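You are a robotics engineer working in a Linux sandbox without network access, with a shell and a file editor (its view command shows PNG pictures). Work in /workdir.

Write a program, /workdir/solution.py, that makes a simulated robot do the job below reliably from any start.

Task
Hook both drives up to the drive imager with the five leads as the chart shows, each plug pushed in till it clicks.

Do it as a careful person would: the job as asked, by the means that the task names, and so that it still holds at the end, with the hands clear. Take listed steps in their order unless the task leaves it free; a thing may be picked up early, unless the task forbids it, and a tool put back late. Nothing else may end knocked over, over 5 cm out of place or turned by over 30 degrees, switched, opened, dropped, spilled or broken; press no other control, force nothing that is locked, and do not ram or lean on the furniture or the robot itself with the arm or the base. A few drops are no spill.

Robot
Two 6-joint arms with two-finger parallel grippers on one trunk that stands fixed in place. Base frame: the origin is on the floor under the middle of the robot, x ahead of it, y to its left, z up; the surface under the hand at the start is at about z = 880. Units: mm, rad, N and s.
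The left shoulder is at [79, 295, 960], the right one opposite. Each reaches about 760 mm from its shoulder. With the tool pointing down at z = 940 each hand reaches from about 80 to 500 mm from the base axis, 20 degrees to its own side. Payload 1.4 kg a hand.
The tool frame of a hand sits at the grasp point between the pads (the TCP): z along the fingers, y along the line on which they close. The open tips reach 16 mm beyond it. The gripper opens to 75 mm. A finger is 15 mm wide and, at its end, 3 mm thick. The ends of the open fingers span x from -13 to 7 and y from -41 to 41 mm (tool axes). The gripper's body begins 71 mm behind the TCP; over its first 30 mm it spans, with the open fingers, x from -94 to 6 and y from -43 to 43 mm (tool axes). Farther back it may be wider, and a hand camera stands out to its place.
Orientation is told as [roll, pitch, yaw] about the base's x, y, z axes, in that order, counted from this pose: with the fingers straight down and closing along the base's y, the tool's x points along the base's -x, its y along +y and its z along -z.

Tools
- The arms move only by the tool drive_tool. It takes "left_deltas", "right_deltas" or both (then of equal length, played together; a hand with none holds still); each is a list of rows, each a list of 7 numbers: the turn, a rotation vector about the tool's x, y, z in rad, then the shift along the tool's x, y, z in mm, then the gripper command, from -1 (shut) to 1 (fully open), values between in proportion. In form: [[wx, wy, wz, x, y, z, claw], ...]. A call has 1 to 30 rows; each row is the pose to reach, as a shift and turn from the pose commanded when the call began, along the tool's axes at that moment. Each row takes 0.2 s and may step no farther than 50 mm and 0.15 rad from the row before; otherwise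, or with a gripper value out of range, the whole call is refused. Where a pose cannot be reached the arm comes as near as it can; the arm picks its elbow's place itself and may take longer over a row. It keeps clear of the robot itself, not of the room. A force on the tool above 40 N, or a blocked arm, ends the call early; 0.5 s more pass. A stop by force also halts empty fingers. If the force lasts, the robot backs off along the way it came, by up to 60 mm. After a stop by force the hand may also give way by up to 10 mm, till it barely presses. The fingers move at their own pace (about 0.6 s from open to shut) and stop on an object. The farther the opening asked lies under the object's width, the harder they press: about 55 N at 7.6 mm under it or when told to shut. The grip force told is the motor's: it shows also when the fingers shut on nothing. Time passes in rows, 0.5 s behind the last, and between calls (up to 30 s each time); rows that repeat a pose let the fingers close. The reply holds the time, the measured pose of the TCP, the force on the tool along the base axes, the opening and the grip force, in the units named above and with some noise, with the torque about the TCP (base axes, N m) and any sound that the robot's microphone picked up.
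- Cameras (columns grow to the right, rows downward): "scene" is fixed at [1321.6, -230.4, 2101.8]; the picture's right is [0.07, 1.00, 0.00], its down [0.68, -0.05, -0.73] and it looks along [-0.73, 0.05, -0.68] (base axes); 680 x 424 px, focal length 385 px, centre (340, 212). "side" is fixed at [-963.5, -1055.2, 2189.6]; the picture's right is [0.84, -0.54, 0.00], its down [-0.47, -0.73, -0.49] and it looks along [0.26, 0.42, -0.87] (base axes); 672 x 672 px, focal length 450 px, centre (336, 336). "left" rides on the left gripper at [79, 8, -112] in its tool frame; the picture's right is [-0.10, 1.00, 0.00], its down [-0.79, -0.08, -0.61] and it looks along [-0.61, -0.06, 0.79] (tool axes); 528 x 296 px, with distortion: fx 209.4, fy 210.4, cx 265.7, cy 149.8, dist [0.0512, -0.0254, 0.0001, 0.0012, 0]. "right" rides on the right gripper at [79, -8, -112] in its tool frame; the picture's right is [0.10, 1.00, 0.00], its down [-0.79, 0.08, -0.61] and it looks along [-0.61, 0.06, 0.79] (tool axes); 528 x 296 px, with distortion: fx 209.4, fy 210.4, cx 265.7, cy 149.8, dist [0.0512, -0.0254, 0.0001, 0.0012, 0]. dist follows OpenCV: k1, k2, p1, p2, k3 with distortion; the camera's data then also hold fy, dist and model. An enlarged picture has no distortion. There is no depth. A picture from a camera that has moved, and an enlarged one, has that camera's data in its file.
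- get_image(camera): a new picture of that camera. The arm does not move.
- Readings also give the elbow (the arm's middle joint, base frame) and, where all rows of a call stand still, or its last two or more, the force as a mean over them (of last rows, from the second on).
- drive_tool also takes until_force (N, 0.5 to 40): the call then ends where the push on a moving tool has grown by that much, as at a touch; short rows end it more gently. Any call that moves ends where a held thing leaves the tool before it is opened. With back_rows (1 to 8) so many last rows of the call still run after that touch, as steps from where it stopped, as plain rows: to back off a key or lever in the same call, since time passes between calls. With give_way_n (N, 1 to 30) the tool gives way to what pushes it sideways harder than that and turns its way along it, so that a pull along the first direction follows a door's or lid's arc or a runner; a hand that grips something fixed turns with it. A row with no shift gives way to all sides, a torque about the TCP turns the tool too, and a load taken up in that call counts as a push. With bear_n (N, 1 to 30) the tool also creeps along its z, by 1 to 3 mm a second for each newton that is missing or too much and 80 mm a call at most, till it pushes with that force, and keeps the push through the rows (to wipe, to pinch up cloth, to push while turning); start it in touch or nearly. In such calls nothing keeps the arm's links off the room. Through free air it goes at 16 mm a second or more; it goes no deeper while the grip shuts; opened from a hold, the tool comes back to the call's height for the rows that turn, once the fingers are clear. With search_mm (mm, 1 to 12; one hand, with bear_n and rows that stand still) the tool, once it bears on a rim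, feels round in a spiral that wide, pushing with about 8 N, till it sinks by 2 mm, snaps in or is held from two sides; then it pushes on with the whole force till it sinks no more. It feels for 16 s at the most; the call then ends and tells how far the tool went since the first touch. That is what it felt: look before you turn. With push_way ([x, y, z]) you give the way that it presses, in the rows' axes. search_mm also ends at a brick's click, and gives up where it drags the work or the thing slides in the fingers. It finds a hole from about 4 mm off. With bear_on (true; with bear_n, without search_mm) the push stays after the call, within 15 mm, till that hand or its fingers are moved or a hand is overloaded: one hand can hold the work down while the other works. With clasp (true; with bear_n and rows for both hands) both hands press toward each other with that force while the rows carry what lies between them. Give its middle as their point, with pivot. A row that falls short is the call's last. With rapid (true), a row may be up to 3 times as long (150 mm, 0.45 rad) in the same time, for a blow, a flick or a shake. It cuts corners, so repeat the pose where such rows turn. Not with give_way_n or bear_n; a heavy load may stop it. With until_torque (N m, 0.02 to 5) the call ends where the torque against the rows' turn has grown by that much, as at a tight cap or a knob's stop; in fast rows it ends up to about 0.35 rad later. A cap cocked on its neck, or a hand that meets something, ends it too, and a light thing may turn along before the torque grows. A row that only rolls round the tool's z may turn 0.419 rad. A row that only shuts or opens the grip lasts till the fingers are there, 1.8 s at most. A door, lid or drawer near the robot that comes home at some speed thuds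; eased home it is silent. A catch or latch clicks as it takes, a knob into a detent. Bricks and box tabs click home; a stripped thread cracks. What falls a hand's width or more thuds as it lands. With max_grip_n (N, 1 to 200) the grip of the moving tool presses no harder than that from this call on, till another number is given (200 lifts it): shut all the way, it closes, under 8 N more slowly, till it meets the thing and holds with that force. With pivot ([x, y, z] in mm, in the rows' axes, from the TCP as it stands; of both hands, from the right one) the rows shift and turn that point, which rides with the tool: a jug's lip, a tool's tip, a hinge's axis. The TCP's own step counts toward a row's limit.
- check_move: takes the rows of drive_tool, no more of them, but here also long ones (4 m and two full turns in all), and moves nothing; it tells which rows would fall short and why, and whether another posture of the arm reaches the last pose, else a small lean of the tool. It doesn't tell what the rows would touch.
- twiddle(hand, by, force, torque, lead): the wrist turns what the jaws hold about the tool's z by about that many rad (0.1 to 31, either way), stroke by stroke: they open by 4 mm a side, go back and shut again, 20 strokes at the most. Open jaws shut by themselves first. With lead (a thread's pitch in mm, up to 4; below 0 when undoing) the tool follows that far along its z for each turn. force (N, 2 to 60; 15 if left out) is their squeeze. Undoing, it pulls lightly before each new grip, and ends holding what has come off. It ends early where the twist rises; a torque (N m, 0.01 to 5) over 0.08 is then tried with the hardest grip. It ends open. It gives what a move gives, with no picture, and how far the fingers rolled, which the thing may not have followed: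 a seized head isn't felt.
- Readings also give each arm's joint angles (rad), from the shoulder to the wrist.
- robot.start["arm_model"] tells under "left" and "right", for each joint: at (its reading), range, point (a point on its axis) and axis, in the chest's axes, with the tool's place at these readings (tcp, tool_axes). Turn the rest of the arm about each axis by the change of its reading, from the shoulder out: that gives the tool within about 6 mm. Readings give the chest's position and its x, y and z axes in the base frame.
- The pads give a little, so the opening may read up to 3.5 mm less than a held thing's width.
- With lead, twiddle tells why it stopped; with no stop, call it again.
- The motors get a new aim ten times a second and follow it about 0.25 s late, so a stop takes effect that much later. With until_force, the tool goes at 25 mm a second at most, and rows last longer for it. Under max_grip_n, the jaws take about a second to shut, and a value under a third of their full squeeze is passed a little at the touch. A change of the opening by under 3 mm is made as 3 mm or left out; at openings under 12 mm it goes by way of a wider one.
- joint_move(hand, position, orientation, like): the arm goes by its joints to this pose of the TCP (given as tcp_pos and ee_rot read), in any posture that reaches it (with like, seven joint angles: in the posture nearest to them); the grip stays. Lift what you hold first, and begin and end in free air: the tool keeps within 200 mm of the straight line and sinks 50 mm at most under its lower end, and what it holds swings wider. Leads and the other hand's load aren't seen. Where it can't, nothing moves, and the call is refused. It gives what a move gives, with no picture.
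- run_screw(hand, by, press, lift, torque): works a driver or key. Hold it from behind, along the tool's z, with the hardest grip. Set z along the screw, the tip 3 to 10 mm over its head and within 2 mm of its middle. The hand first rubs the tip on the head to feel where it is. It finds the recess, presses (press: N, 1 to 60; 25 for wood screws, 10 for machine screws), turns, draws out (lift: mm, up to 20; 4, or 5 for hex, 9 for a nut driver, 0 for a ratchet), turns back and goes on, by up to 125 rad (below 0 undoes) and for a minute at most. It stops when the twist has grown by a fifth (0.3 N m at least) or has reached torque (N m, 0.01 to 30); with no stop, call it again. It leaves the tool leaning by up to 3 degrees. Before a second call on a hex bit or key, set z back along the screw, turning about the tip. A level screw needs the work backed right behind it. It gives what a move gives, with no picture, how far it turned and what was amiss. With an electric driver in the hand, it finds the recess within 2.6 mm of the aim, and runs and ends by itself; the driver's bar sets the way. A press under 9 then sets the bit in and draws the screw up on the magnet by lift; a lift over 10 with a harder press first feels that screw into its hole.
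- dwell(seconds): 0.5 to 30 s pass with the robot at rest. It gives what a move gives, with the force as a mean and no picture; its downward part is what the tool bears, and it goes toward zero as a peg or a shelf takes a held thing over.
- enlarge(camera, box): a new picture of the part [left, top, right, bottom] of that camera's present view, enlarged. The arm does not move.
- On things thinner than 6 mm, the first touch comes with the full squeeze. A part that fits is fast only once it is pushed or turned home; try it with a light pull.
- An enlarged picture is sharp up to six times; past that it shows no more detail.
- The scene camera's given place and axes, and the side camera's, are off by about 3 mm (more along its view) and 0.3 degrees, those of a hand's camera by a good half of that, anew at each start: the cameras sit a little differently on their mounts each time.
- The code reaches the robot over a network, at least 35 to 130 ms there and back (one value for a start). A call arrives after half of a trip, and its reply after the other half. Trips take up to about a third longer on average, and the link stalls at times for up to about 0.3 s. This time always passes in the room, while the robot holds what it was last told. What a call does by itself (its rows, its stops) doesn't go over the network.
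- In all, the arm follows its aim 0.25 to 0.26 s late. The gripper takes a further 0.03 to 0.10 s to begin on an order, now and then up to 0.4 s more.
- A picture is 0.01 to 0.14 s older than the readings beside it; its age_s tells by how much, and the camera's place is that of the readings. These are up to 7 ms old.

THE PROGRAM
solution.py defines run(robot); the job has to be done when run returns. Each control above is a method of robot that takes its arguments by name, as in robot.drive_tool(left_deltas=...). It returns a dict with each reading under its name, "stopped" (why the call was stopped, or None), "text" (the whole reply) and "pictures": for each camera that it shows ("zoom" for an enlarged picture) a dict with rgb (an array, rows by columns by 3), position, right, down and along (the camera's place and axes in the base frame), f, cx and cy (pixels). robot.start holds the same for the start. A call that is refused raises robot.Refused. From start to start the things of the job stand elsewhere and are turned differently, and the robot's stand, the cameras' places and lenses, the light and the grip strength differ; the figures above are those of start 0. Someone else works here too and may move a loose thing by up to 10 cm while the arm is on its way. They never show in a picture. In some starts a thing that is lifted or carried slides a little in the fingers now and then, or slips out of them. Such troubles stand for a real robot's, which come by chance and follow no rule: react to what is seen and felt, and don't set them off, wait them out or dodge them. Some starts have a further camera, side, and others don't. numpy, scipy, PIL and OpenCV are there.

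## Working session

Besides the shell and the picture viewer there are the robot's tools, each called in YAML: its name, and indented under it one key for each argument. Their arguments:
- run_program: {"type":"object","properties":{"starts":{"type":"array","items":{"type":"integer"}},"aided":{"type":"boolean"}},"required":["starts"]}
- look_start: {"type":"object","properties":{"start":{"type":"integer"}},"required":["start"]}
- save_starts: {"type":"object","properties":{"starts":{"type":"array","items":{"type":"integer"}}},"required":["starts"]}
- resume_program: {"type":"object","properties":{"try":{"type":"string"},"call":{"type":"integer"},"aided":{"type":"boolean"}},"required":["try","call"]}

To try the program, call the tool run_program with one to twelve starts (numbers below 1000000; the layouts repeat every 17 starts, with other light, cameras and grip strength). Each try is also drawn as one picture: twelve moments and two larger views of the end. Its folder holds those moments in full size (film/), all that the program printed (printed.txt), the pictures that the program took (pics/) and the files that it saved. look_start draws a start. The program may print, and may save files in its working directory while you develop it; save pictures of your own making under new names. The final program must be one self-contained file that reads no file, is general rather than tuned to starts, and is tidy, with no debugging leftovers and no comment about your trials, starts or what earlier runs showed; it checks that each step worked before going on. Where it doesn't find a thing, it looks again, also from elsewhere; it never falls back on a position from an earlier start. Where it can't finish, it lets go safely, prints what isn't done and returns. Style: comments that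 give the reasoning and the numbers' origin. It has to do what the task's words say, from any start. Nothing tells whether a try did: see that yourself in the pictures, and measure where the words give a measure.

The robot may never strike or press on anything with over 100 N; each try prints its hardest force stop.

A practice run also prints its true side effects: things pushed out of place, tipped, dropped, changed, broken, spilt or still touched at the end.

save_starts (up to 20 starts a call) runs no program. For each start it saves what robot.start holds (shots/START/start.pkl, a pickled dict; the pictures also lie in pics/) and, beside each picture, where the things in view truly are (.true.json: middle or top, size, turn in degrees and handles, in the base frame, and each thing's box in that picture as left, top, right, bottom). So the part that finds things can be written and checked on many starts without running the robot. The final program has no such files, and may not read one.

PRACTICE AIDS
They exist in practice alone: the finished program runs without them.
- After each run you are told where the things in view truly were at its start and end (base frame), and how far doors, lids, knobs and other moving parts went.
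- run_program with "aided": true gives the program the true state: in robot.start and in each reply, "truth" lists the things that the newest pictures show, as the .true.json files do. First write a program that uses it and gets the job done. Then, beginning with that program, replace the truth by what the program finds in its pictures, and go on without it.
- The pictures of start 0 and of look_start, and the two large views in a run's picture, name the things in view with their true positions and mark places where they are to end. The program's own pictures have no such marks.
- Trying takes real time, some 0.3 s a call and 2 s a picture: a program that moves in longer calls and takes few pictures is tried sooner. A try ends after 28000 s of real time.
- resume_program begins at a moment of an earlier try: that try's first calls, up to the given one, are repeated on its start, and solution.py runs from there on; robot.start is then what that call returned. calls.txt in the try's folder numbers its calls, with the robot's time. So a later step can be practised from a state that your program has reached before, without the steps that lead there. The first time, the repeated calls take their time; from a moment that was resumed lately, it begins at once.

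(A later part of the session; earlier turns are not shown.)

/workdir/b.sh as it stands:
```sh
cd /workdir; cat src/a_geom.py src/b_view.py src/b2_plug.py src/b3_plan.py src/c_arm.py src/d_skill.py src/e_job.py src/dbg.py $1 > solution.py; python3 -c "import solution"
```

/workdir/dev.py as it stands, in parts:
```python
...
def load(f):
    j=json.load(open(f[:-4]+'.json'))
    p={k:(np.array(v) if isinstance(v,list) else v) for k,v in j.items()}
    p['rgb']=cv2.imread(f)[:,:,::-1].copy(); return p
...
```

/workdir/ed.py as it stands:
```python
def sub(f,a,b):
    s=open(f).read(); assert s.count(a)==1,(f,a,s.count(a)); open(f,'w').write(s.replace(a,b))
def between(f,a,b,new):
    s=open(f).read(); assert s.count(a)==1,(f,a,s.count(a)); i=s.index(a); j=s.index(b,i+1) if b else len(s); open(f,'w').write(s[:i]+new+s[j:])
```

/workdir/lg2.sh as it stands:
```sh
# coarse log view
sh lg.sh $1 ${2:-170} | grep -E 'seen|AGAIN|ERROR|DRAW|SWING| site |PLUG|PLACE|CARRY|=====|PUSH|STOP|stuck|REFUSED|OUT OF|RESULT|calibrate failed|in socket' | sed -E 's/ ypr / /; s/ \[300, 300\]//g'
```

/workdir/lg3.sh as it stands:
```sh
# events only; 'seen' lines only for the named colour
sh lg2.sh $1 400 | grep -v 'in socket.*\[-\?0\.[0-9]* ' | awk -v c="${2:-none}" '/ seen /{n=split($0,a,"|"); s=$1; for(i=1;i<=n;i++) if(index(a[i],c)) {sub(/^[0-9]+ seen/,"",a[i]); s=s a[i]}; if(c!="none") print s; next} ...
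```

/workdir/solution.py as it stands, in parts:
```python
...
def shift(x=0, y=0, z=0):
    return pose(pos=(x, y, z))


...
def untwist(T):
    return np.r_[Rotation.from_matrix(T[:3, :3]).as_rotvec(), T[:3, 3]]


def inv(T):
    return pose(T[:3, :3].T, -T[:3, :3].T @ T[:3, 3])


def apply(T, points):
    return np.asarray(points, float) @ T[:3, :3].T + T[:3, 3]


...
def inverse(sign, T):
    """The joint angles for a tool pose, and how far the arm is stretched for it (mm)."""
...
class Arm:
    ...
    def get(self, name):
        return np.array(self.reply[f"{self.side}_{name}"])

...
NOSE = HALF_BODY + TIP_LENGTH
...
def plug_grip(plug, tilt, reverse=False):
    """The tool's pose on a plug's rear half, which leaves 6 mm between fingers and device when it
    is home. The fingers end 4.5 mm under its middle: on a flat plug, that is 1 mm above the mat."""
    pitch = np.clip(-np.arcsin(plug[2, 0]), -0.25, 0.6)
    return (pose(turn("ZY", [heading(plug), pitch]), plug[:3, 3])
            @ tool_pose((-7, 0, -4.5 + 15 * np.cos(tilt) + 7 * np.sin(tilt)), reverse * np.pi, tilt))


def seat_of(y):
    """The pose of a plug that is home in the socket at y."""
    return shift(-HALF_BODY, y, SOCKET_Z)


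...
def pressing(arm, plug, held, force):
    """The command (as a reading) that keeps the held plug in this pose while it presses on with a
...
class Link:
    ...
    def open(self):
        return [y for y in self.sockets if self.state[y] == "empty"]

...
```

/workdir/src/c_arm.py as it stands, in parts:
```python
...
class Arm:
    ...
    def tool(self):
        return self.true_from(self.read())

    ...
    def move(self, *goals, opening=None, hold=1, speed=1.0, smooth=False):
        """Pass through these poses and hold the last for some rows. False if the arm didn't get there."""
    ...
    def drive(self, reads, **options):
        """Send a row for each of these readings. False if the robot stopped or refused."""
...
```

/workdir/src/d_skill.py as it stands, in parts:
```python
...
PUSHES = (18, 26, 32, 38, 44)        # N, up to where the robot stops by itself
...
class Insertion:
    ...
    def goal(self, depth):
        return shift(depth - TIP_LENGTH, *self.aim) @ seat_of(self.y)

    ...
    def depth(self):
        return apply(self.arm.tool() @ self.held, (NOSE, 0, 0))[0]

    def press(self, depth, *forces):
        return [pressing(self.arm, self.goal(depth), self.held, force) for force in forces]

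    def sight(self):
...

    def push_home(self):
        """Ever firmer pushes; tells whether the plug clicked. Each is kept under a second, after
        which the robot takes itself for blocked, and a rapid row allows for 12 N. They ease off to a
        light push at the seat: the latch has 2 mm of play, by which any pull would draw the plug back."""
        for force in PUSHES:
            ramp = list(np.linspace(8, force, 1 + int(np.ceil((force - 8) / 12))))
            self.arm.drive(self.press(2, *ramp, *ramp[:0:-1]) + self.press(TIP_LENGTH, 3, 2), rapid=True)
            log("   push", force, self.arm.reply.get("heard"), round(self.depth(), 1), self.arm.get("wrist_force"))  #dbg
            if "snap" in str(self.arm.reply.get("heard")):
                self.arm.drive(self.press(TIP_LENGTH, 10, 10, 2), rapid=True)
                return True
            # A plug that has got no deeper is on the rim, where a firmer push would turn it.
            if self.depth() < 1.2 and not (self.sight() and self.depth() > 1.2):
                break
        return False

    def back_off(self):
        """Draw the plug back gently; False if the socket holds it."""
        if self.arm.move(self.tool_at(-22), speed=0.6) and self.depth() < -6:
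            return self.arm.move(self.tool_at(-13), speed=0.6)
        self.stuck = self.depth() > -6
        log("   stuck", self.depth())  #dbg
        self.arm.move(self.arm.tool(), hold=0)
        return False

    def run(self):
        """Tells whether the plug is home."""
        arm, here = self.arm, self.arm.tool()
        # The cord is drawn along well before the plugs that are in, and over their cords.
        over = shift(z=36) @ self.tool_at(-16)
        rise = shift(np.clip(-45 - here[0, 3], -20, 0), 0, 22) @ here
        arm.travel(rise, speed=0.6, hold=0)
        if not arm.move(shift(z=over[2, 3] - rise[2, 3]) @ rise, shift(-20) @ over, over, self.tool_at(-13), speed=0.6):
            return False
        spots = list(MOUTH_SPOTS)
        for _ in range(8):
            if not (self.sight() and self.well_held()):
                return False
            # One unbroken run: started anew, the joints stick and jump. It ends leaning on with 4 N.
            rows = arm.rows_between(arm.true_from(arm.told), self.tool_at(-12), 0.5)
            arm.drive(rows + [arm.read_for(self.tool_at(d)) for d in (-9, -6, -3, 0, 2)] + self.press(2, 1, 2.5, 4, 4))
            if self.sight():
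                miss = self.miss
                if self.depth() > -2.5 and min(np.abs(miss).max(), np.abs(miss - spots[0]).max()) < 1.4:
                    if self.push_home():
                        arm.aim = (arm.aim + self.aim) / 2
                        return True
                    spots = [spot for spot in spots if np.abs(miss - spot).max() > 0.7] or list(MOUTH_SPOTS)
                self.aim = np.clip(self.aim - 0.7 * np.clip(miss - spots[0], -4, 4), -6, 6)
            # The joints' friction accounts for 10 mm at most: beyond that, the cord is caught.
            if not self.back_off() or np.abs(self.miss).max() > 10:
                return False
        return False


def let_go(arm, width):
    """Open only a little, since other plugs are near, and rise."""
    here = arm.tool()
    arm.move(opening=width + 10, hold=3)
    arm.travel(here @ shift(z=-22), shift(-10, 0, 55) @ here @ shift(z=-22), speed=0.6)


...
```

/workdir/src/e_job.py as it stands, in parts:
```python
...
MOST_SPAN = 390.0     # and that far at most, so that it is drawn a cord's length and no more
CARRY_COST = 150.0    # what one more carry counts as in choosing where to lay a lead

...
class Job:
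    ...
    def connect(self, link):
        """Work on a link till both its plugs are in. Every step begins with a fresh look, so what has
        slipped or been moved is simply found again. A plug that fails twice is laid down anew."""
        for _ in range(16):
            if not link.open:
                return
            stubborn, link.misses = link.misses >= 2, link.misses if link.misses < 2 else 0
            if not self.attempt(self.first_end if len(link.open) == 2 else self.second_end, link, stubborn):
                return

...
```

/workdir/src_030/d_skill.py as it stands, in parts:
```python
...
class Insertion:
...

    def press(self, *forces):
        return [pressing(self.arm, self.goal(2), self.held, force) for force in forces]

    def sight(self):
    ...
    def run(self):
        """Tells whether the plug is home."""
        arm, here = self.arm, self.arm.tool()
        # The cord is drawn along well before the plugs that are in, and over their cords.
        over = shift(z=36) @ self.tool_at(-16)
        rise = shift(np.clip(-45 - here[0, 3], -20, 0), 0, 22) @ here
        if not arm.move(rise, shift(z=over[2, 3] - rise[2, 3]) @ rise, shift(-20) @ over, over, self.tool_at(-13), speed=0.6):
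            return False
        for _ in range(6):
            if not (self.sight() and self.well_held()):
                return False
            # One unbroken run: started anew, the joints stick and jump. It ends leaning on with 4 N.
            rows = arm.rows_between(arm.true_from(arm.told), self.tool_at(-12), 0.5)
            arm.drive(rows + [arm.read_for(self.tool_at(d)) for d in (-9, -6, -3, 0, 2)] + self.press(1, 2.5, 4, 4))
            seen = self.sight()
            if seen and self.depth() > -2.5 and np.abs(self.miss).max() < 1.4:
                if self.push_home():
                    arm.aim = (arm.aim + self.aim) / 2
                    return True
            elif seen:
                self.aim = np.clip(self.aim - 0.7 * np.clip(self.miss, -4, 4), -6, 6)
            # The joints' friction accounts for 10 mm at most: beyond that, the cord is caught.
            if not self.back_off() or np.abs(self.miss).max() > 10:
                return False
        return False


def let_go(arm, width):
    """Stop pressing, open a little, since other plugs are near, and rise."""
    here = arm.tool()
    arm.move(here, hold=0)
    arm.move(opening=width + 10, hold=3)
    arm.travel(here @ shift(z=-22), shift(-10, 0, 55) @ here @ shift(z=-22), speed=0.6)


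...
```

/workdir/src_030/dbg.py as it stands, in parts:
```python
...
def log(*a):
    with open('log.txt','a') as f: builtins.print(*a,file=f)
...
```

resume_program:
  try: "030_start43"
  call: 106

```text
start 43: the program ran to its end; ended at 10892 s after 10086 calls; force stops 0; side effects: wrig red data a on the floor; wrig red data b on the floor; picture: runs/037_start43/film.png
truly, at the start (base frame, mm): red data lead middle [260.0, -65.0, 743.0]; red data plug middle [355.0, -46.0, 745.0], turned -96.0 degrees; red data plug middle [350.0, -101.0, 745.0], turned -95.0 degrees; yellow power lead middle [386.0, 374.0, 743.0]; yellow power plug middle [470.0, 421.0, 745.0], turned -78.0 degrees; yellow power plug middle [482.0, 367.0, 745.0], turned -78.0 degrees; green serial lead middle [341.0, 2.0, 743.0]; green serial plug middle [430.0, 31.0, 745.0], turned -84.0 degrees; green serial plug middle [436.0, -24.0, 745.0], turned -84.0 degrees; yellow power lead middle [409.0, -343.0, 743.0]; yellow power plug middle [501.0, -313.0, 745.0], turned -89.0 degrees; yellow power plug middle [502.0, -369.0, 745.0], turned -89.0 degrees; blue data lead middle [322.0, 135.0, 743.0]; blue data plug middle [418.0, 139.0, 745.0], turned -104.0 degrees; blue data plug middle [405.0, 85.0, 745.0], turned -104.0 degrees
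truly, at the end (base frame, mm): yellow power lead middle [338.0, 130.0, 756.0]; yellow power plug middle [365.0, 206.0, 748.0], turned -65.0 degrees; yellow power plug middle [466.0, 105.0, 775.0], turned -90.0 degrees; green serial lead middle [305.0, 35.0, 751.0]; yellow power lead middle [379.0, -101.0, 758.0]; yellow power plug middle [466.0, -30.0, 776.0], turned -89.0 degrees; yellow power plug middle [466.0, -170.0, 776.0], turned -91.0 degrees; blue data lead middle [341.0, -99.0, 759.0]; blue data plug middle [369.0, -184.0, 751.0], turned -120.0 degrees; plug-in power module middle [320.0, 573.0, 763.0], turned -90.0 degrees
6
```

```bash
cd /workdir && sh lg3.sh runs/037_start43 none 110 | grep -v "^RESYNC\|in socket" | head -70; wc -l runs/037_start43/log.txt; grep -c RESYNC runs/037_start43/log.txt
```

```text
===== ('source serial', 'imager source serial')
PLUG green [-48 16 5] [6 0 0] to 177 left tilt 0
REFUSED row 4 steps farther than a row can; nothing moved
REFUSED row 4 steps farther than a row can; nothing moved
REFUSED row 4 steps farther than a row can; nothing moved
REFUSED row 4 steps farther than a row can; nothing moved
REFUSED row 4 steps farther than a row can; nothing moved
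REFUSED row 4 steps farther than a row can; nothing moved
REFUSED row 4 steps farther than a row can; nothing moved
 PUSH FAILED False
CARRY green [-28 9] by left at [-172 -19] longer 150 to 90 cost 0 0
PLUG green [-75 157 5] [21. -0. 2] to 177 left tilt 0
REFUSED row 4 steps farther than a row can; nothing moved
REFUSED row 4 steps farther than a row can; nothing moved
REFUSED row 4 steps farther than a row can; nothing moved
REFUSED row 4 steps farther than a row can; nothing moved
REFUSED row 4 steps farther than a row can; nothing moved
 PUSH FAILED False
CARRY green [-71 137] by left at [-217 117] longer 150 to 78 cost 0 1
PLUG green [-70 50. 5] [10 0 -0] to 3 left tilt 0
 PUSH FAILED False
PLUG green [-71. 46 5] [16 0. 0] to 3 left tilt 0
PLUG green [-50 76 11] [15 19 2] to 177 left tilt 0
REFUSED row 4 steps farther than a row can; nothing moved
REFUSED row 4 steps farther than a row can; nothing moved
REFUSED row 4 steps farther than a row can; nothing moved
REFUSED row 4 steps farther than a row can; nothing moved
REFUSED row 4 steps farther than a row can; nothing moved
REFUSED row 4 steps farther than a row can; nothing moved
REFUSED row 4 steps farther than a row can; nothing moved
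REFUSED row 4 steps farther than a row can; nothing moved
 PUSH FAILED False
PLUG green [-47 81 11.] [13 19 3] to 177 left tilt 0
REFUSED row 4 steps farther than a row can; nothing moved
REFUSED row 4 steps farther than a row can; nothing moved
REFUSED row 4 steps farther than a row can; nothing moved
REFUSED row 4 steps farther than a row can; nothing moved
REFUSED row 4 steps farther than a row can; nothing moved
REFUSED row 4 steps farther than a row can; nothing moved
REFUSED row 4 steps farther than a row can; nothing moved
 PUSH FAILED False
SWING green left [-130 81] 66 [-206 38 21.] [76 0. 180.]
calibrate failed
PLUG green [-164 132 11] [80 21. 3] to 177 left tilt 0
REFUSED row 4 steps farther than a row can; nothing moved
REFUSED row 4 steps farther than a row can; nothing moved
REFUSED row 4 steps farther than a row can; nothing moved
REFUSED row 4 steps farther than a row can; nothing moved
REFUSED row 4 steps farther than a row can; nothing moved
REFUSED row 4 steps farther than a row can; nothing moved
REFUSED row 4 steps farther than a row can; nothing moved
 PUSH FAILED False
PLUG green [-163 132 11] [80 23 4] to 177 left tilt 0
REFUSED row 4 steps farther than a row can; nothing moved
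REFUSED row 4 steps farther than a row can; nothing moved
REFUSED row 4 steps farther than a row can; nothing moved
REFUSED row 4 steps farther than a row can; nothing moved
REFUSED row 4 steps farther than a row can; nothing moved
REFUSED row 4 steps farther than a row can; nothing moved
REFUSED row 4 steps farther than a row can; nothing moved
 PUSH FAILED False
SWING green left [-178 65] 54 [-215 39 21.] [53 0. 180.]
PLUG green [-166 114 11] [74 24 2] to 177 left tilt 0
REFUSED row 4 steps farther than a row can; nothing moved
REFUSED row 4 steps farther than a row can; nothing moved
REFUSED row 4 steps farther than a row can; nothing moved
REFUSED row 4 steps farther than a row can; nothing moved
REFUSED row 4 steps farther than a row can; nothing moved
REFUSED row 4 steps farther than a row can; nothing moved
REFUSED row 4 steps farther than a row can; nothing moved
10573 runs/037_start43/log.txt
88
```

```bash
cd /workdir && grep -v "cal fit\|seen\|short" runs/037_start43/log.txt | cut -c1-150 | head -60
```

```text
RESYNC [ 0.1  0.2 -0.3] False
RESYNC [-0.1 -0.2  0. ] False
labels left 482.0 8.0 -0.0499999999999996 0.47577029912508806
labels right 482.0 20.0 -0.12499999999999967 0.4374965822910879
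===== ('source serial', 'imager source serial')
PLUG green [-48.3  16.3   5.6] ypr [6.1 0.1 0.8] to 177.0 left tilt 0.5
   hover [-49.   16.2   6.8] ypr [ 6.2  0.1 -0.1] 0.875
32    down left [-54.5  15.2  19.2] [  6.1 -28.6  -0.1] cmd-read [ -0.1   1.5 -10.1] dq [ -2  23   6 -27   0   0] F [-1.3  0.1  6.4] M [0.07 0.07 0.  
33    shut left [-54.4  15.6  19. ] [  6.  -28.9  -0. ] cmd-read [-0.2  1.1 -9.9] dq [ -3  24   3 -22  -4   2] F [-1.5  0.3  5.4] M [0.08 0.09 0.  ] w
RESYNC [ 2.5  -3.32  4.55] True
    in hand [ 1.3  1.7 13. ] ypr [179.9 -29.1 179.9] 0.74
    tip [-11.4  -2.3   4.9] ypr [-0.   0.2 -0.4] miss [-2.88 -0.93] aim [0.  0.7] tcp [442.9 184.9 799.3]
    in hand [ 1.1  1.9 13.2] ypr [179.3 -28.6 179.3] 0.84
    tip [-0.7  0.6  0.7] ypr [ 0.6 -0.2 -0.6] miss [0.53 0.07] aim [0.  0.7] tcp [454.7 188.2 796.1]
REFUSED row 4 steps farther than a row can; nothing moved
   push 18 None -0.6 [-4.9  0.7 -1.5]
    in hand [ 1.3  1.8 13. ] ypr [179.4 -28.6 179.4] 0.87
    tip [-0.8  0.5  0.9] ypr [ 0.5 -0.2 -0.5] miss [0.46 0.14] aim [0.  0.7] tcp [454.7 188.2 796.1]
    in hand [ 1.3  1.6 13.3] ypr [ 180.   -29.2 -180. ] 0.71
    tip [-11.3  -0.9   2.7] ypr [-0.2 -0.   0.7] miss [-1.45 -2.99] aim [-1.21  0.65] tcp [442.7 185.7 797.2]
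    in hand [ 1.3  1.7 13. ] ypr [179.8 -28.7 179.3] 0.85
    tip [-0.7  0.3  0.8] ypr [ 0.4 -0.3 -0.5] miss [0.2  0.18] aim [-1.21  0.65] tcp [455.1 187.8 795.7]
REFUSED row 4 steps farther than a row can; nothing moved
   push 18 None -0.3 [-5.4  1.6  1. ]
    in hand [ 1.2  1.7 13.2] ypr [179.6 -28.6 179.7] 0.84
    tip [-0.5  0.3  0.8] ypr [ 0.5 -0.4 -0.1] miss [0.27 0.2 ] aim [-1.21  0.65] tcp [455.1 187.8 795.7]
    in hand [ 1.1  1.6 13.5] ypr [ 180.   -29.3 -180. ] 0.71
    tip [-11.   -2.9   1.7] ypr [-0.2  0.1  0.7] miss [-3.38 -3.84] aim [-2.19  0.53] tcp [442.8 183.8 796.1]
    in hand [ 1.5  1.7 13. ] ypr [-179.9  -29.3  180. ] 0.72
    tip [-1.6 -2.3 -0.3] ypr [-0.1  0.4  0. ] miss [-2.45 -1.35] aim [-2.19  0.53] tcp [454.3 185.9 795.1]
REFUSED row 4 steps farther than a row can; nothing moved
   push 18 None -1.3 [-5.3  0.3 -0.2]
    in hand [ 1.3  1.7 13.4] ypr [179.8 -29.2 179.9] 0.74
    tip [-1.2 -2.2 -0.5] ypr [ 0.2  0.3 -0.2] miss [-2.26 -1.36] aim [-2.19  0.53] tcp [454.3 185.9 795.1]
    in hand [ 1.2  1.7 13.4] ypr [180.  -29.3 179.7] 0.71
    tip [-13.4  -0.4   3.1] ypr [ 0.2 -0.3 -0.1] miss [-0.96 -3.44] aim [-1.32  1.47] tcp [440.2 186.5 797.5]
    in hand [ 1.2  1.7 13.2] ypr [179.6 -28.9 179.2] 0.87
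    tip [-0.3  0.3  0.7] ypr [ 0.6  0.1 -0.4] miss [0.29 0.22] aim [-1.32  1.47] tcp [455.2 188.1 796. ]
REFUSED row 4 steps farther than a row can; nothing moved
   push 18 None -0.3 [-5.1  0.9  0.5]
    in hand [ 1.2  1.8 13.3] ypr [179.4 -28.8 179.5] 0.89
    tip [-0.3  0.4  0.7] ypr [ 0.8  0.  -0.1] miss [0.41 0.23] aim [-1.32  1.47] tcp [455.2 188.1 796. ]
    in hand [ 1.2  1.7 13.5] ypr [-180.   -29.5  179.9] 0.75
    tip [-12.2  -2.9   2.7] ypr [-0.4  0.1  0.8] miss [-3.5  -3.42] aim [-2.36  1.32] tcp [441.6 184.  797.2]
    in hand [ 1.4  1.7 12.8] ypr [179.8 -28.7 179.3] 0.76
    tip [-1.2  0.3  1.2] ypr [ 0.4 -0.5 -0.3] miss [0.22 0.3 ] aim [-2.36  1.32] tcp [454.7 187.9 796.2]
REFUSED row 4 steps farther than a row can; nothing moved
   push 18 None -1.0 [-4.3  0.8 -1.1]
    in hand [ 1.3  1.7 13.1] ypr [179.6 -28.6 179.5] 0.84
    tip [-0.9  0.3  1. ] ypr [ 0.6 -0.6 -0.2] miss [0.29 0.27] aim [-2.36  1.32] tcp [454.7 187.9 796.2]
    in hand [ 1.3  1.7 13.3] ypr [180.  -29.6 179.7] 0.74
    tip [-10.7  -2.7   2.8] ypr [-0.2  0.3  0.3] miss [-3.18 -2.54] aim [-3.35  1.11] tcp [443.5 183.8 797.4]
    in hand [ 1.5  1.7 13.1] ypr [179.9 -29.7 179.7] 0.78
    tip [-1.6 -3.8  0.9] ypr [-0.   0.2 -0. ] miss [-3.85 -0.13] aim [-3.35  1.11] tcp [454.1 184.  796.2]
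    in hand [ 1.4  1.7 13.4] ypr [179.9 -29.5 180. ] 0.74
    tip [-10.9  -0.9   4.2] ypr [ 0.4 -0.8  0.3] miss [-1.35 -1.04] aim [-1.5  1.2] tcp [442.8 185.5 798.5]
    in hand [ 1.4  1.7 13. ] ypr [179.8 -28.9 179.3] 0.87
    tip [-0.7  0.4  0.9] ypr [ 0.3 -0.3 -0.4] miss [0.3  0.23] aim [-1.5  1.2] tcp [455.1 187.8 796. ]
REFUSED row 4 steps farther than a row can; nothing moved
   push 18 None -0.4 [-4.6  0.4  0.1]
```

```bash
cd /workdir && sh b.sh && cat > t8.py <<'E'
from solution import *
class A:
    def __init__(s,sign,o): s.sign=sign; s.o=np.array(o,float)
    def joints_for(s,T): return inverse(s.sign,shift(*s.o)@T)
for sign,o,y,tilt in ((1,(480,10,740),177,0.5),(1,(530,60,740),3,0.5),(1,(530,-60,740),3,0.26),(-1,(480,-50,740),-229,0.74),(-1,(530,60,740),-45,0.5),(1,(530,60,740),249,0.26)):
    a=A(sign,o); plug=seat_of(y); held=inv(plug_grip(plug,tilt))@plug
    P=lambda f,d=0: pressing(a,shift(d)@plug,held,f)
    st=untwist(inv(P(8))@P(20)); st2=untwist(inv(P(44))@P(32,5))
    print(sign,o,y,tilt,'12 N: turn %.2f shift %.0f'%(np.linalg.norm(st[:3]),np.linalg.norm(st[3:])),'| top: %.2f %.0f'%(np.linalg.norm(st2[:3]),np.linalg.norm(st2[3:])),' nose per 4N',(apply(P(4)@held,(NOSE,0,0))-apply(P(0)@held,(NOSE,0,0))).round(1))
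E
python3 t8.py; python3 - <<'E'
import json
R=[json.loads(l) for l in open('/workdir/runs/030_start37/rec.jsonl')]
for r in R[88:94]:
    print(r['n'],r['call'],len(r['kw'].get('left_deltas',[])),r['r'].get('left_tcp_pos'),r['r'].get('left_ee_rot'),r['r'].get('left_wrist_force'),r['r'].get('heard'))
E
grep -n "PLUG red\|PLUG green.* to 3 " runs/037_start43/log.txt | head -5
```

```text
1 (480, 10, 740) 177 0.5 12 N: turn 0.37 shift 108 | top: 0.37 109  nose per 4N [31.7 -3.4 20.9]
1 (530, 60, 740) 3 0.5 12 N: turn 0.35 shift 100 | top: 0.35 100  nose per 4N [29.  -2.2 19.2]
1 (530, -60, 740) 3 0.26 12 N: turn 0.33 shift 92 | top: 0.34 95  nose per 4N [29.2  0.1 11.6]
-1 (480, -50, 740) -229 0.74 12 N: turn 0.35 shift 106 | top: 0.35 105  nose per 4N [28.5  0.8 25.4]
-1 (530, 60, 740) -45 0.5 12 N: turn 0.33 shift 95 | top: 0.34 94  nose per 4N [28.   0.4 17.5]
1 (530, 60, 740) 249 0.26 12 N: turn 0.39 shift 111 | top: 0.39 118  nose per 4N [34.   0.2 16.2]
89 enlarge 0 None None None None
90 drive_tool 5 [508.9, 63.5, 792.5] [0.01, -0.532, 0.01] [-2.8, 0.6, -4.4] None
91 drive_tool 7 [512.5, 63.3, 792.2] [0.019, -0.539, 0.007] [-3.7, 1.3, -2.4] snap
92 drive_tool 1 [511.4, 62.3, 791.6] [0.019, -0.534, 0.005] [1.5, -1.8, 0.9] None
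93 drive_tool 3 [511.2, 63.1, 791.4] [0.019, -0.535, 0.005] [-0.1, 0.1, 0.3] None
94 drive_tool 5 [492.0, 63.8, 863.1] [0.019, -0.53, 0.004] [0.7, 0.6, -0.7] None
270:PLUG green [-70.4  50.    5.5] ypr [10.3  0.1 -0.5] to 3 left tilt 0.5
287:PLUG green [-71.   46.7   5.6] ypr [16.2  0.   0.5] to 3 left tilt 0.5
1163:PLUG red [-211.4  224.1    6.2] ypr [-0.8 -1.9 -9.8] to 210.0 left tilt 0.5
1184:PLUG red [-212.2  228.7    5.3] ypr [ 2.7 -1.6  0.7] to 210.0 left tilt 0.5
1200:PLUG red [-209.1  226.5    8.5] ypr [ -3.5 -12.5  19.4] to 210.0 left tilt 0.26
```

```bash
cd /workdir && python3 - <<'E'
from ed import *
f='src/d_skill.py'
sub(f,'''    def press(self, depth, *forces):
        return [pressing(self.arm, self.goal(depth), self.held, force) for force in forces]
''','''    def press(self, *forces):
        return [pressing(self.arm, self.goal(2), self.held, force) for force in forces]
''')
between(f,'    def push_home(self)','            # A plug that has got no deeper','''    def push(self, force):
        """Tells whether the plug clicked. The push is kept under a second, after which the robot takes
        itself for blocked, and a rapid row allows for 12 N."""
        ramp = list(np.linspace(8, force, 1 + int(np.ceil((force - 8) / 12))))
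        self.arm.drive(self.press(*ramp, *ramp[::-1], 4), rapid=True)
        log("   push", force, self.arm.reply.get("heard"), round(self.depth(), 1), self.arm.get("wrist_force"))  #dbg
        return "snap" in str(self.arm.reply.get("heard"))

    def push_home(self):
        """Ever firmer pushes; tells whether the plug clicked."""
        for force in PUSHES:
            if self.push(force):
                self.push(PUSHES[0])        # it may click 2 mm before its seat
                return True
''')
sub(f,"self.press(2, 1, 2.5, 4, 4)","self.press(1, 2.5, 4, 4)")
sub(f,'''        self.arm.move(self.arm.tool(), hold=0)
''','')
sub(f,'''    """Open only a little, since other plugs are near, and rise."""
    here = arm.tool()
''','''    """Stop pressing, open a little, since other plugs are near, and rise."""
    here = arm.tool()
    arm.move(here, hold=0)
''')
f='src/e_job.py'
sub(f,'''CARRY_COST = 150.0 ''','''TIME_LIMIT = 3600.0   # s, some four times what the job takes: trying on beyond that would only do harm
CARRY_COST = 150.0 ''')
sub(f,'''            if not link.open:
                return
''','''            if not link.open or max(arm.reply["clock"] for arm in self.arms) > TIME_LIMIT:
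                return
''')
E
diff src_030/d_skill.py src/d_skill.py | head -150; sed -n 1163,1260p runs/037_start43/log.txt | grep -v "cal fit\|short" | sed -E 's/\|? ?(blue|green|yellow) \([^|]*//g' | cut -c1-150 | head -40
```

```text
68a69
>     looming = cv2.dilate(heights, disc(8))      # seen from near, the cord may lie that far from the plan's
86a88
>                              + 100 * (not keeps_clear(looming, grip.tool, 22))
133c135,137
<     return holds_cord(arm) and arm.move(shift(z=12) @ arm.tool(), speed=0.3, hold=0)
---
>     lifted = holds_cord(arm) and arm.move(shift(z=12) @ arm.tool(), speed=0.3, hold=0)
>     arm.catch_up()
>     return lifted
141a146,155
> def over_the_edge(arm, colour):
>     """Whether the cord that the hand has laid down runs toward the bench's front edge: a strip of
>     14 mm there, 20 mm behind the fingers, then shows some 60 square mm of it."""
>     view = arm.look()
>     uv = view.project(block(np.arange(-256, -242), arm.tool()[1, 3] + np.arange(-130, 130), (CORD_RADIUS,)))
>     area = np.sum(view.inside(uv) & (sample(view.maps[colour] * (1 - arm.hidden_by_hand(view)), uv) > 0.5))
>     log("   over the edge", area)  #dbg
>     return area > 30
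> 
> 
143c157,159
<     """Lift a lead by its cord till the plugs hang, and lay it down with them facing the devices."""
---
>     """Lift a lead by its cord till the plugs hang, and lay it down with them facing the devices. A plug
>     that topples the wrong way goes over the front edge and would draw the lead after it, so it is
>     lifted again before the fingers open."""
148,151c164,171
<     carried = (pinch(lead, grip, plan)
<                and arm.move(shift(z=25) @ arm.tool(), top, path[0], path[1], speed=0.6, smooth=True) and holds_cord(arm)
<                and arm.move(*path[2:], speed=0.5))
<     state(arm, "   laid")  #dbg
---
>     carried = pinch(lead, grip, plan)
>     for lift in [[shift(z=25) @ arm.tool(), top]] + [[shift(z=60) @ path[-1]]] * 2:
>         carried = carried and arm.move(*lift, *path[:2], speed=0.6, smooth=True) and holds_cord(arm)
>         arm.catch_up()
>         carried = carried and arm.move(*path[2:], speed=0.5)
>         state(arm, "   laid")  #dbg
>         if not (carried and holds_cord(arm) and over_the_edge(arm, lead.colour)):
>             break
169a190,192
> # A socket takes a plug from 1.3 mm off, and a picture may be as far out: so where the plug stays on
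> # the rim though it seems to be right, the spots round that are tried.
> MOUTH_SPOTS = ((0, 0), (1.2, 0), (-1.2, 0), (0, 1.2), (0, -1.2))
207,212c230,233
< def tilt_for(arm, plug, kind, y, heights):
<     """The hand's tilt with which it can take this plug and push it into the socket at y, if any."""
<     for tilt in TILTS:
<         if can_take(arm, plug_grip(plug, tilt), WIDTH[kind], heights) and arm.slack(plug_grip(seat_of(y), tilt)) > 0.05:
<             return tilt
<     return None
---
> def tilts_for(arm, plug, kind, y, heights):
>     """The hand's tilts with which it can take this plug and push it into the socket at y."""
>     return (tilt for tilt in TILTS if can_take(arm, plug_grip(plug, tilt), WIDTH[kind], heights)
>             and arm.slack(plug_grip(seat_of(y), tilt)) > 0.05)
325a347,354
>     def push(self, force):
>         """Tells whether the plug clicked. The push is kept under a second, after which the robot takes
>         itself for blocked, and a rapid row allows for 12 N."""
>         ramp = list(np.linspace(8, force, 1 + int(np.ceil((force - 8) / 12))))
>         self.arm.drive(self.press(*ramp, *ramp[::-1], 4), rapid=True)
>         log("   push", force, self.arm.reply.get("heard"), round(self.depth(), 1), self.arm.get("wrist_force"))  #dbg
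>         return "snap" in str(self.arm.reply.get("heard"))
> 
327,328c356
<         """Ever firmer pushes; tells whether the plug clicked. Each is kept under a second, after
<         which the robot takes itself for blocked, and a rapid row allows for 12 N."""
---
>         """Ever firmer pushes; tells whether the plug clicked."""
330,333c358,359
<             ramp = list(np.linspace(8, force, 1 + int(np.ceil((force - 8) / 12))))
<             self.arm.drive(self.press(*ramp, *ramp[::-1], 4), rapid=True)
<             log("   push", force, self.arm.reply.get("heard"), round(self.depth(), 1), self.arm.get("wrist_force"))  #dbg
<             if "snap" in str(self.arm.reply.get("heard")):
---
>             if self.push(force):
>                 self.push(PUSHES[0])        # it may click 2 mm before its seat
354c380,381
<         if not arm.move(rise, shift(z=over[2, 3] - rise[2, 3]) @ rise, shift(-20) @ over, over, self.tool_at(-13), speed=0.6):
---
>         arm.travel(rise, speed=0.6, hold=0)
>         if not arm.move(shift(z=over[2, 3] - rise[2, 3]) @ rise, shift(-20) @ over, over, self.tool_at(-13), speed=0.6):
356c383,384
<         for _ in range(6):
---
>         spots = list(MOUTH_SPOTS)
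>         for _ in range(8):
362,368c390,397
<             seen = self.sight()
<             if seen and self.depth() > -2.5 and np.abs(self.miss).max() < 1.4:
<                 if self.push_home():
<                     arm.aim = (arm.aim + self.aim) / 2
<                     return True
<             elif seen:
<                 self.aim = np.clip(self.aim - 0.7 * np.clip(self.miss, -4, 4), -6, 6)
---
>             if self.sight():
>                 miss = self.miss
>                 if self.depth() > -2.5 and min(np.abs(miss).max(), np.abs(miss - spots[0]).max()) < 1.4:
>                     if self.push_home():
>                         arm.aim = (arm.aim + self.aim) / 2
>                         return True
>                     spots = [spot for spot in spots if np.abs(miss - spot).max() > 0.7] or list(MOUTH_SPOTS)
>                 self.aim = np.clip(self.aim - 0.7 * np.clip(miss - spots[0], -4, 4), -6, 6)
388c417
<         if arm.move(clear, shift(z=85 - clear[2, 3]) @ clear, shift(z=70) @ tool, shift(z=25) @ tool, speed=0.6):
---
>         if arm.travel(clear, shift(z=85 - clear[2, 3]) @ clear, shift(z=70) @ tool, shift(z=25) @ tool, speed=0.6):
PLUG red [-211.4  224.1    6.2] ypr [-0.8 -1.9 -9.8] to 210.0 left tilt 0.5
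FELL SHORT [ -0.67  -1.25 -34.62]
RESYNC [ -0.67  -1.25 -34.62] True
FELL SHORT [ 34.65  69.77 214.59]
RESYNC [ 34.65  69.77 214.59] True
RESYNC REFUSED it found no way there; nothing moved
calibrate failed
1039 seen
RESYNC [0.92 4.8  7.09] False
1045 seen
1055 seen| red (-212,228,2) [0] 
NO CARRY red [-212.21  228.73] 0
PLUG red [-212.2  228.7    5.3] ypr [ 2.7 -1.6  0.7] to 210.0 left tilt 0.5
FELL SHORT [  0.79   0.49 -36.18]
RESYNC [  0.79   0.49 -36.18] True
FELL SHORT [ 32.25  70.98 217.11]
RESYNC [ 32.25  70.98 217.11] True
1073 seen| red (-208,226,-3) [18] 
1078 seen| red (-208,226,-3) [18] 
1088 seen| red (-209,226,-3) [18] 
NO CARRY red [-209.06  226.49] 0
PLUG red [-209.1  226.5    8.5] ypr [ -3.5 -12.5  19.4] to 210.0 left tilt 0.26
FELL SHORT [ -1.52   0.83 -26.97]
RESYNC [ -1.52   0.83 -26.97] True
FELL SHORT [ 39.6   63.3  218.66]
RESYNC [ 39.6   63.3  218.66] True
calibrate failed
1104 seen| red (-202,225,0) [0] 
1109 seen| red (-202,225,0) [0] 
1119 seen| red (-202,225,0) [0] 
NO CARRY red [-202.34  225.94] 0
PLUG red [-202.3  225.9    5.5] ypr [-1.  -1.1  4.8] to 210.0 left tilt 0.5
FELL SHORT [  0.88  -0.1  -33.81]
RESYNC [  0.88  -0.1  -33.81] True
FELL SHORT [ 32.94  86.46 223.02]
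RESYNC [ 32.94  86.46 223.02] True
1137 seen| red (-208,226,-3) [36] 
1142 seen| red (-208,226,-3) [36] 
1152 seen| red (-208,226,-3) [36] 
NO CARRY red [-208.32  226.45] 0
```

```bash
cd /workdir && python3 - <<'E'
import json,numpy as np
out=[]
for l in open('/workdir/runs/037_start43/rec.jsonl'):
    r=json.loads(l)
    if 1020<=r['n']<=1036 or 1056<=r['n']<=1068:
        q=r['r']
        print(r['n'],r['call'],len(r['kw'].get('left_deltas',[])),q.get('clock'),q.get('left_tcp_pos'),q.get('left_ee_rot'),np.round(q.get('left_joint angles',[]),2).tolist(),q.get('left_wrist_force'),q['stopped'] or '',r['text'][:200] if r['call']=='check_move' else '')
    if r['n']>1070: break
E
python3 - <<'E'
import pickle
S=pickle.load(open('/workdir/runs/030_start43/start.pkl','rb'))
print([(j['range']) for j in S['arm_model']['left']['joints']] if 'joints' in S['arm_model']['left'] else S['arm_model']['left'])
E
```

```text
1020 enlarge 0 None None None [] None  
1021 drive_tool 2 1326.6 [277.4, 36.4, 994.5] [-0.028, -0.054, -0.037] [0.8, 0.34, 0.0, 1.36, 1.38, 1.59, 0.76] [0.5, 0.3, -0.1]  
1022 enlarge 0 None None None [] None  
1023 check_move 2 None None None [] None  left hand would fall short: row 2 (row 2: the arm would meet the robot's body; short by 62.0 mm and 0.0 rad; no clear posture reaches the last pose from here; it does with the tool turned by [0.017, 0
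1024 check_move 2 None None None [] None  left hand would fall short: row 2 (row 2: the arm would meet the robot's body; short by 48.0 mm and 0.0 rad; no clear posture reaches the last pose from here; it does with the tool turned by [0.017, 0
1025 check_move 2 None None None [] None  left hand would fall short: row 2 (row 2: the arm would meet the robot's body; short by 35.0 mm and 0.0 rad; no clear posture reaches the last pose from here; it does with the tool turned by [-0.332, 
1026 drive_tool 9 1334.0 [261.1, 233.8, 823.4] [0.002, -0.597, -0.042] [0.42, -0.39, 0.0, 2.87, 0.1, 1.78, 0.32] [-2.3, -1.1, 0.8]  
1027 joint_move 0 1334.9 [260.9, 233.7, 823.3] [0.003, -0.597, -0.044] [0.42, -0.39, 0.0, 2.87, 0.1, 1.78, 0.32] [0.8, -1.1, -0.1]  
1028 drive_tool 12 1336.0 [259.4, 243.0, 867.2] [0.007, -0.592, -0.038] [0.37, -0.56, 0.0, 2.74, 0.4, 1.76, 0.28] [-0.1, -0.8, -0.9]  
1029 drive_tool 0 1338.2 [259.4, 242.7, 867.2] [0.005, -0.591, -0.038] [0.37, -0.56, 0.0, 2.74, 0.4, 1.76, 0.28] [0.0, -0.1, -0.4]  
1030 enlarge 0 None None None [] None  
1031 enlarge 0 None None None [] None  
1032 drive_tool 0 1340.2 [259.5, 242.9, 867.3] [0.005, -0.591, -0.038] [0.37, -0.56, 0.0, 2.74, 0.4, 1.76, 0.28] [-0.2, -0.3, 0.1]  
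1033 enlarge 0 None None None [] None  
1034 drive_tool 0 1343.1 [259.5, 242.8, 867.3] [0.005, -0.591, -0.038] [0.37, -0.56, 0.0, 2.74, 0.4, 1.76, 0.28] [-0.2, 0.0, -0.4]  
1035 drive_tool 7 1344.6 [242.9, 140.6, 782.0] [-0.047, -0.275, -0.289] [0.69, 0.14, 0.0, 2.56, 0.17, 1.63, 0.39] [-0.9, 0.9, 0.8]  
1036 enlarge 0 None None None [] None  
1056 check_move 2 None None None [] None  left hand would fall short: row 2 (row 2: the arm would meet the robot's body; short by 63.0 mm and 0.0 rad; no clear posture reaches the last pose from here; it does with the tool turned by [-0.017, 
1057 check_move 2 None None None [] None  left hand would fall short: row 2 (row 2: the arm would meet the robot's body; short by 49.0 mm and 0.0 rad; no clear posture reaches the last pose from here; it does with the tool turned by [-0.017, 
1058 check_move 2 None None None [] None  left hand would fall short: row 2 (row 2: the arm would meet the robot's body; short by 36.0 mm and 0.0 rad; no clear posture reaches the last pose from here; it does with the tool turned by [-0.349, 
1059 drive_tool 9 1376.6 [258.8, 236.4, 824.3] [-0.003, -0.597, 0.026] [0.43, -0.4, 0.0, 2.87, 0.13, 1.82, 0.38] [0.1, -0.6, 0.9]  
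1060 joint_move 0 1377.5 [258.8, 236.2, 824.2] [-0.003, -0.597, 0.026] [0.43, -0.4, 0.0, 2.87, 0.13, 1.82, 0.38] [0.1, 0.5, -0.2]  
1061 drive_tool 12 1378.5 [257.3, 246.6, 869.5] [0.002, -0.588, 0.023] [0.37, -0.58, 0.0, 2.74, 0.43, 1.78, 0.33] [-1.3, 0.9, -1.8]  
1062 drive_tool 0 1380.8 [257.4, 246.5, 869.6] [0.002, -0.588, 0.023] [0.37, -0.58, 0.0, 2.74, 0.43, 1.78, 0.33] [-0.4, 0.1, -1.2]  
1063 enlarge 0 None None None [] None  
1064 enlarge 0 None None None [] None  
1065 drive_tool 0 1382.8 [257.5, 246.5, 869.7] [0.002, -0.588, 0.023] [0.37, -0.58, 0.0, 2.74, 0.43, 1.78, 0.33] [-0.7, -0.5, 0.0]  
1066 enlarge 0 None None None [] None  
1067 drive_tool 0 1385.7 [257.6, 246.5, 869.8] [0.002, -0.588, 0.023] [0.37, -0.58, 0.0, 2.74, 0.43, 1.78, 0.33] [0.1, 0.5, 0.2]  
1068 drive_tool 7 1387.3 [245.6, 139.3, 779.6] [-0.052, -0.248, -0.246] [0.68, 0.18, 0.0, 2.52, 0.19, 1.62, 0.42] [-1.5, 1.6, 0.2]  
{'at': [0.48503, 0.1789, 0.0, 1.64061, 1.32034, 1.56399, 0.48607], 'range': [[-2.58309, 3.01942], [-1.53589, 2.05949], [0.0, 0.0], [0.03491, 3.05433], [-1.53589, 1.53589], [0.03491, 3.10669], [-2.05949, 2.05949]], 'point': [[60.0, 300.0, -40.9], [77.7, 290.7, 0.0], [77.7, 290.7, 0.0], [119.3, 268.8, 259.8], [342.4, 151.2, 257.6], [377.5, 132.7, 183.7], [342.5, 150.9, 148.3]], 'axis': [[0.0, 0.0, -1.0], [0.4662, 0.8847, 0.0], [0.0, 0.0, 0.0], [0.4662, 0.8847, 0.0], [0.4662, 0.8847, 0.0], [0.8847, -0.4662, 0.0017], [0.0017, 0.0069, 1.0]], 'slides': [False, False, False, False, False, False, False], 'tcp': [298.2, 149.9, 17.4], 'tool_axes': [[-1.0, -0.001, 0.0017], [-0.001, 1.0, -0.0069], [-0.0017, -0.0069, -1.0]]}
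```

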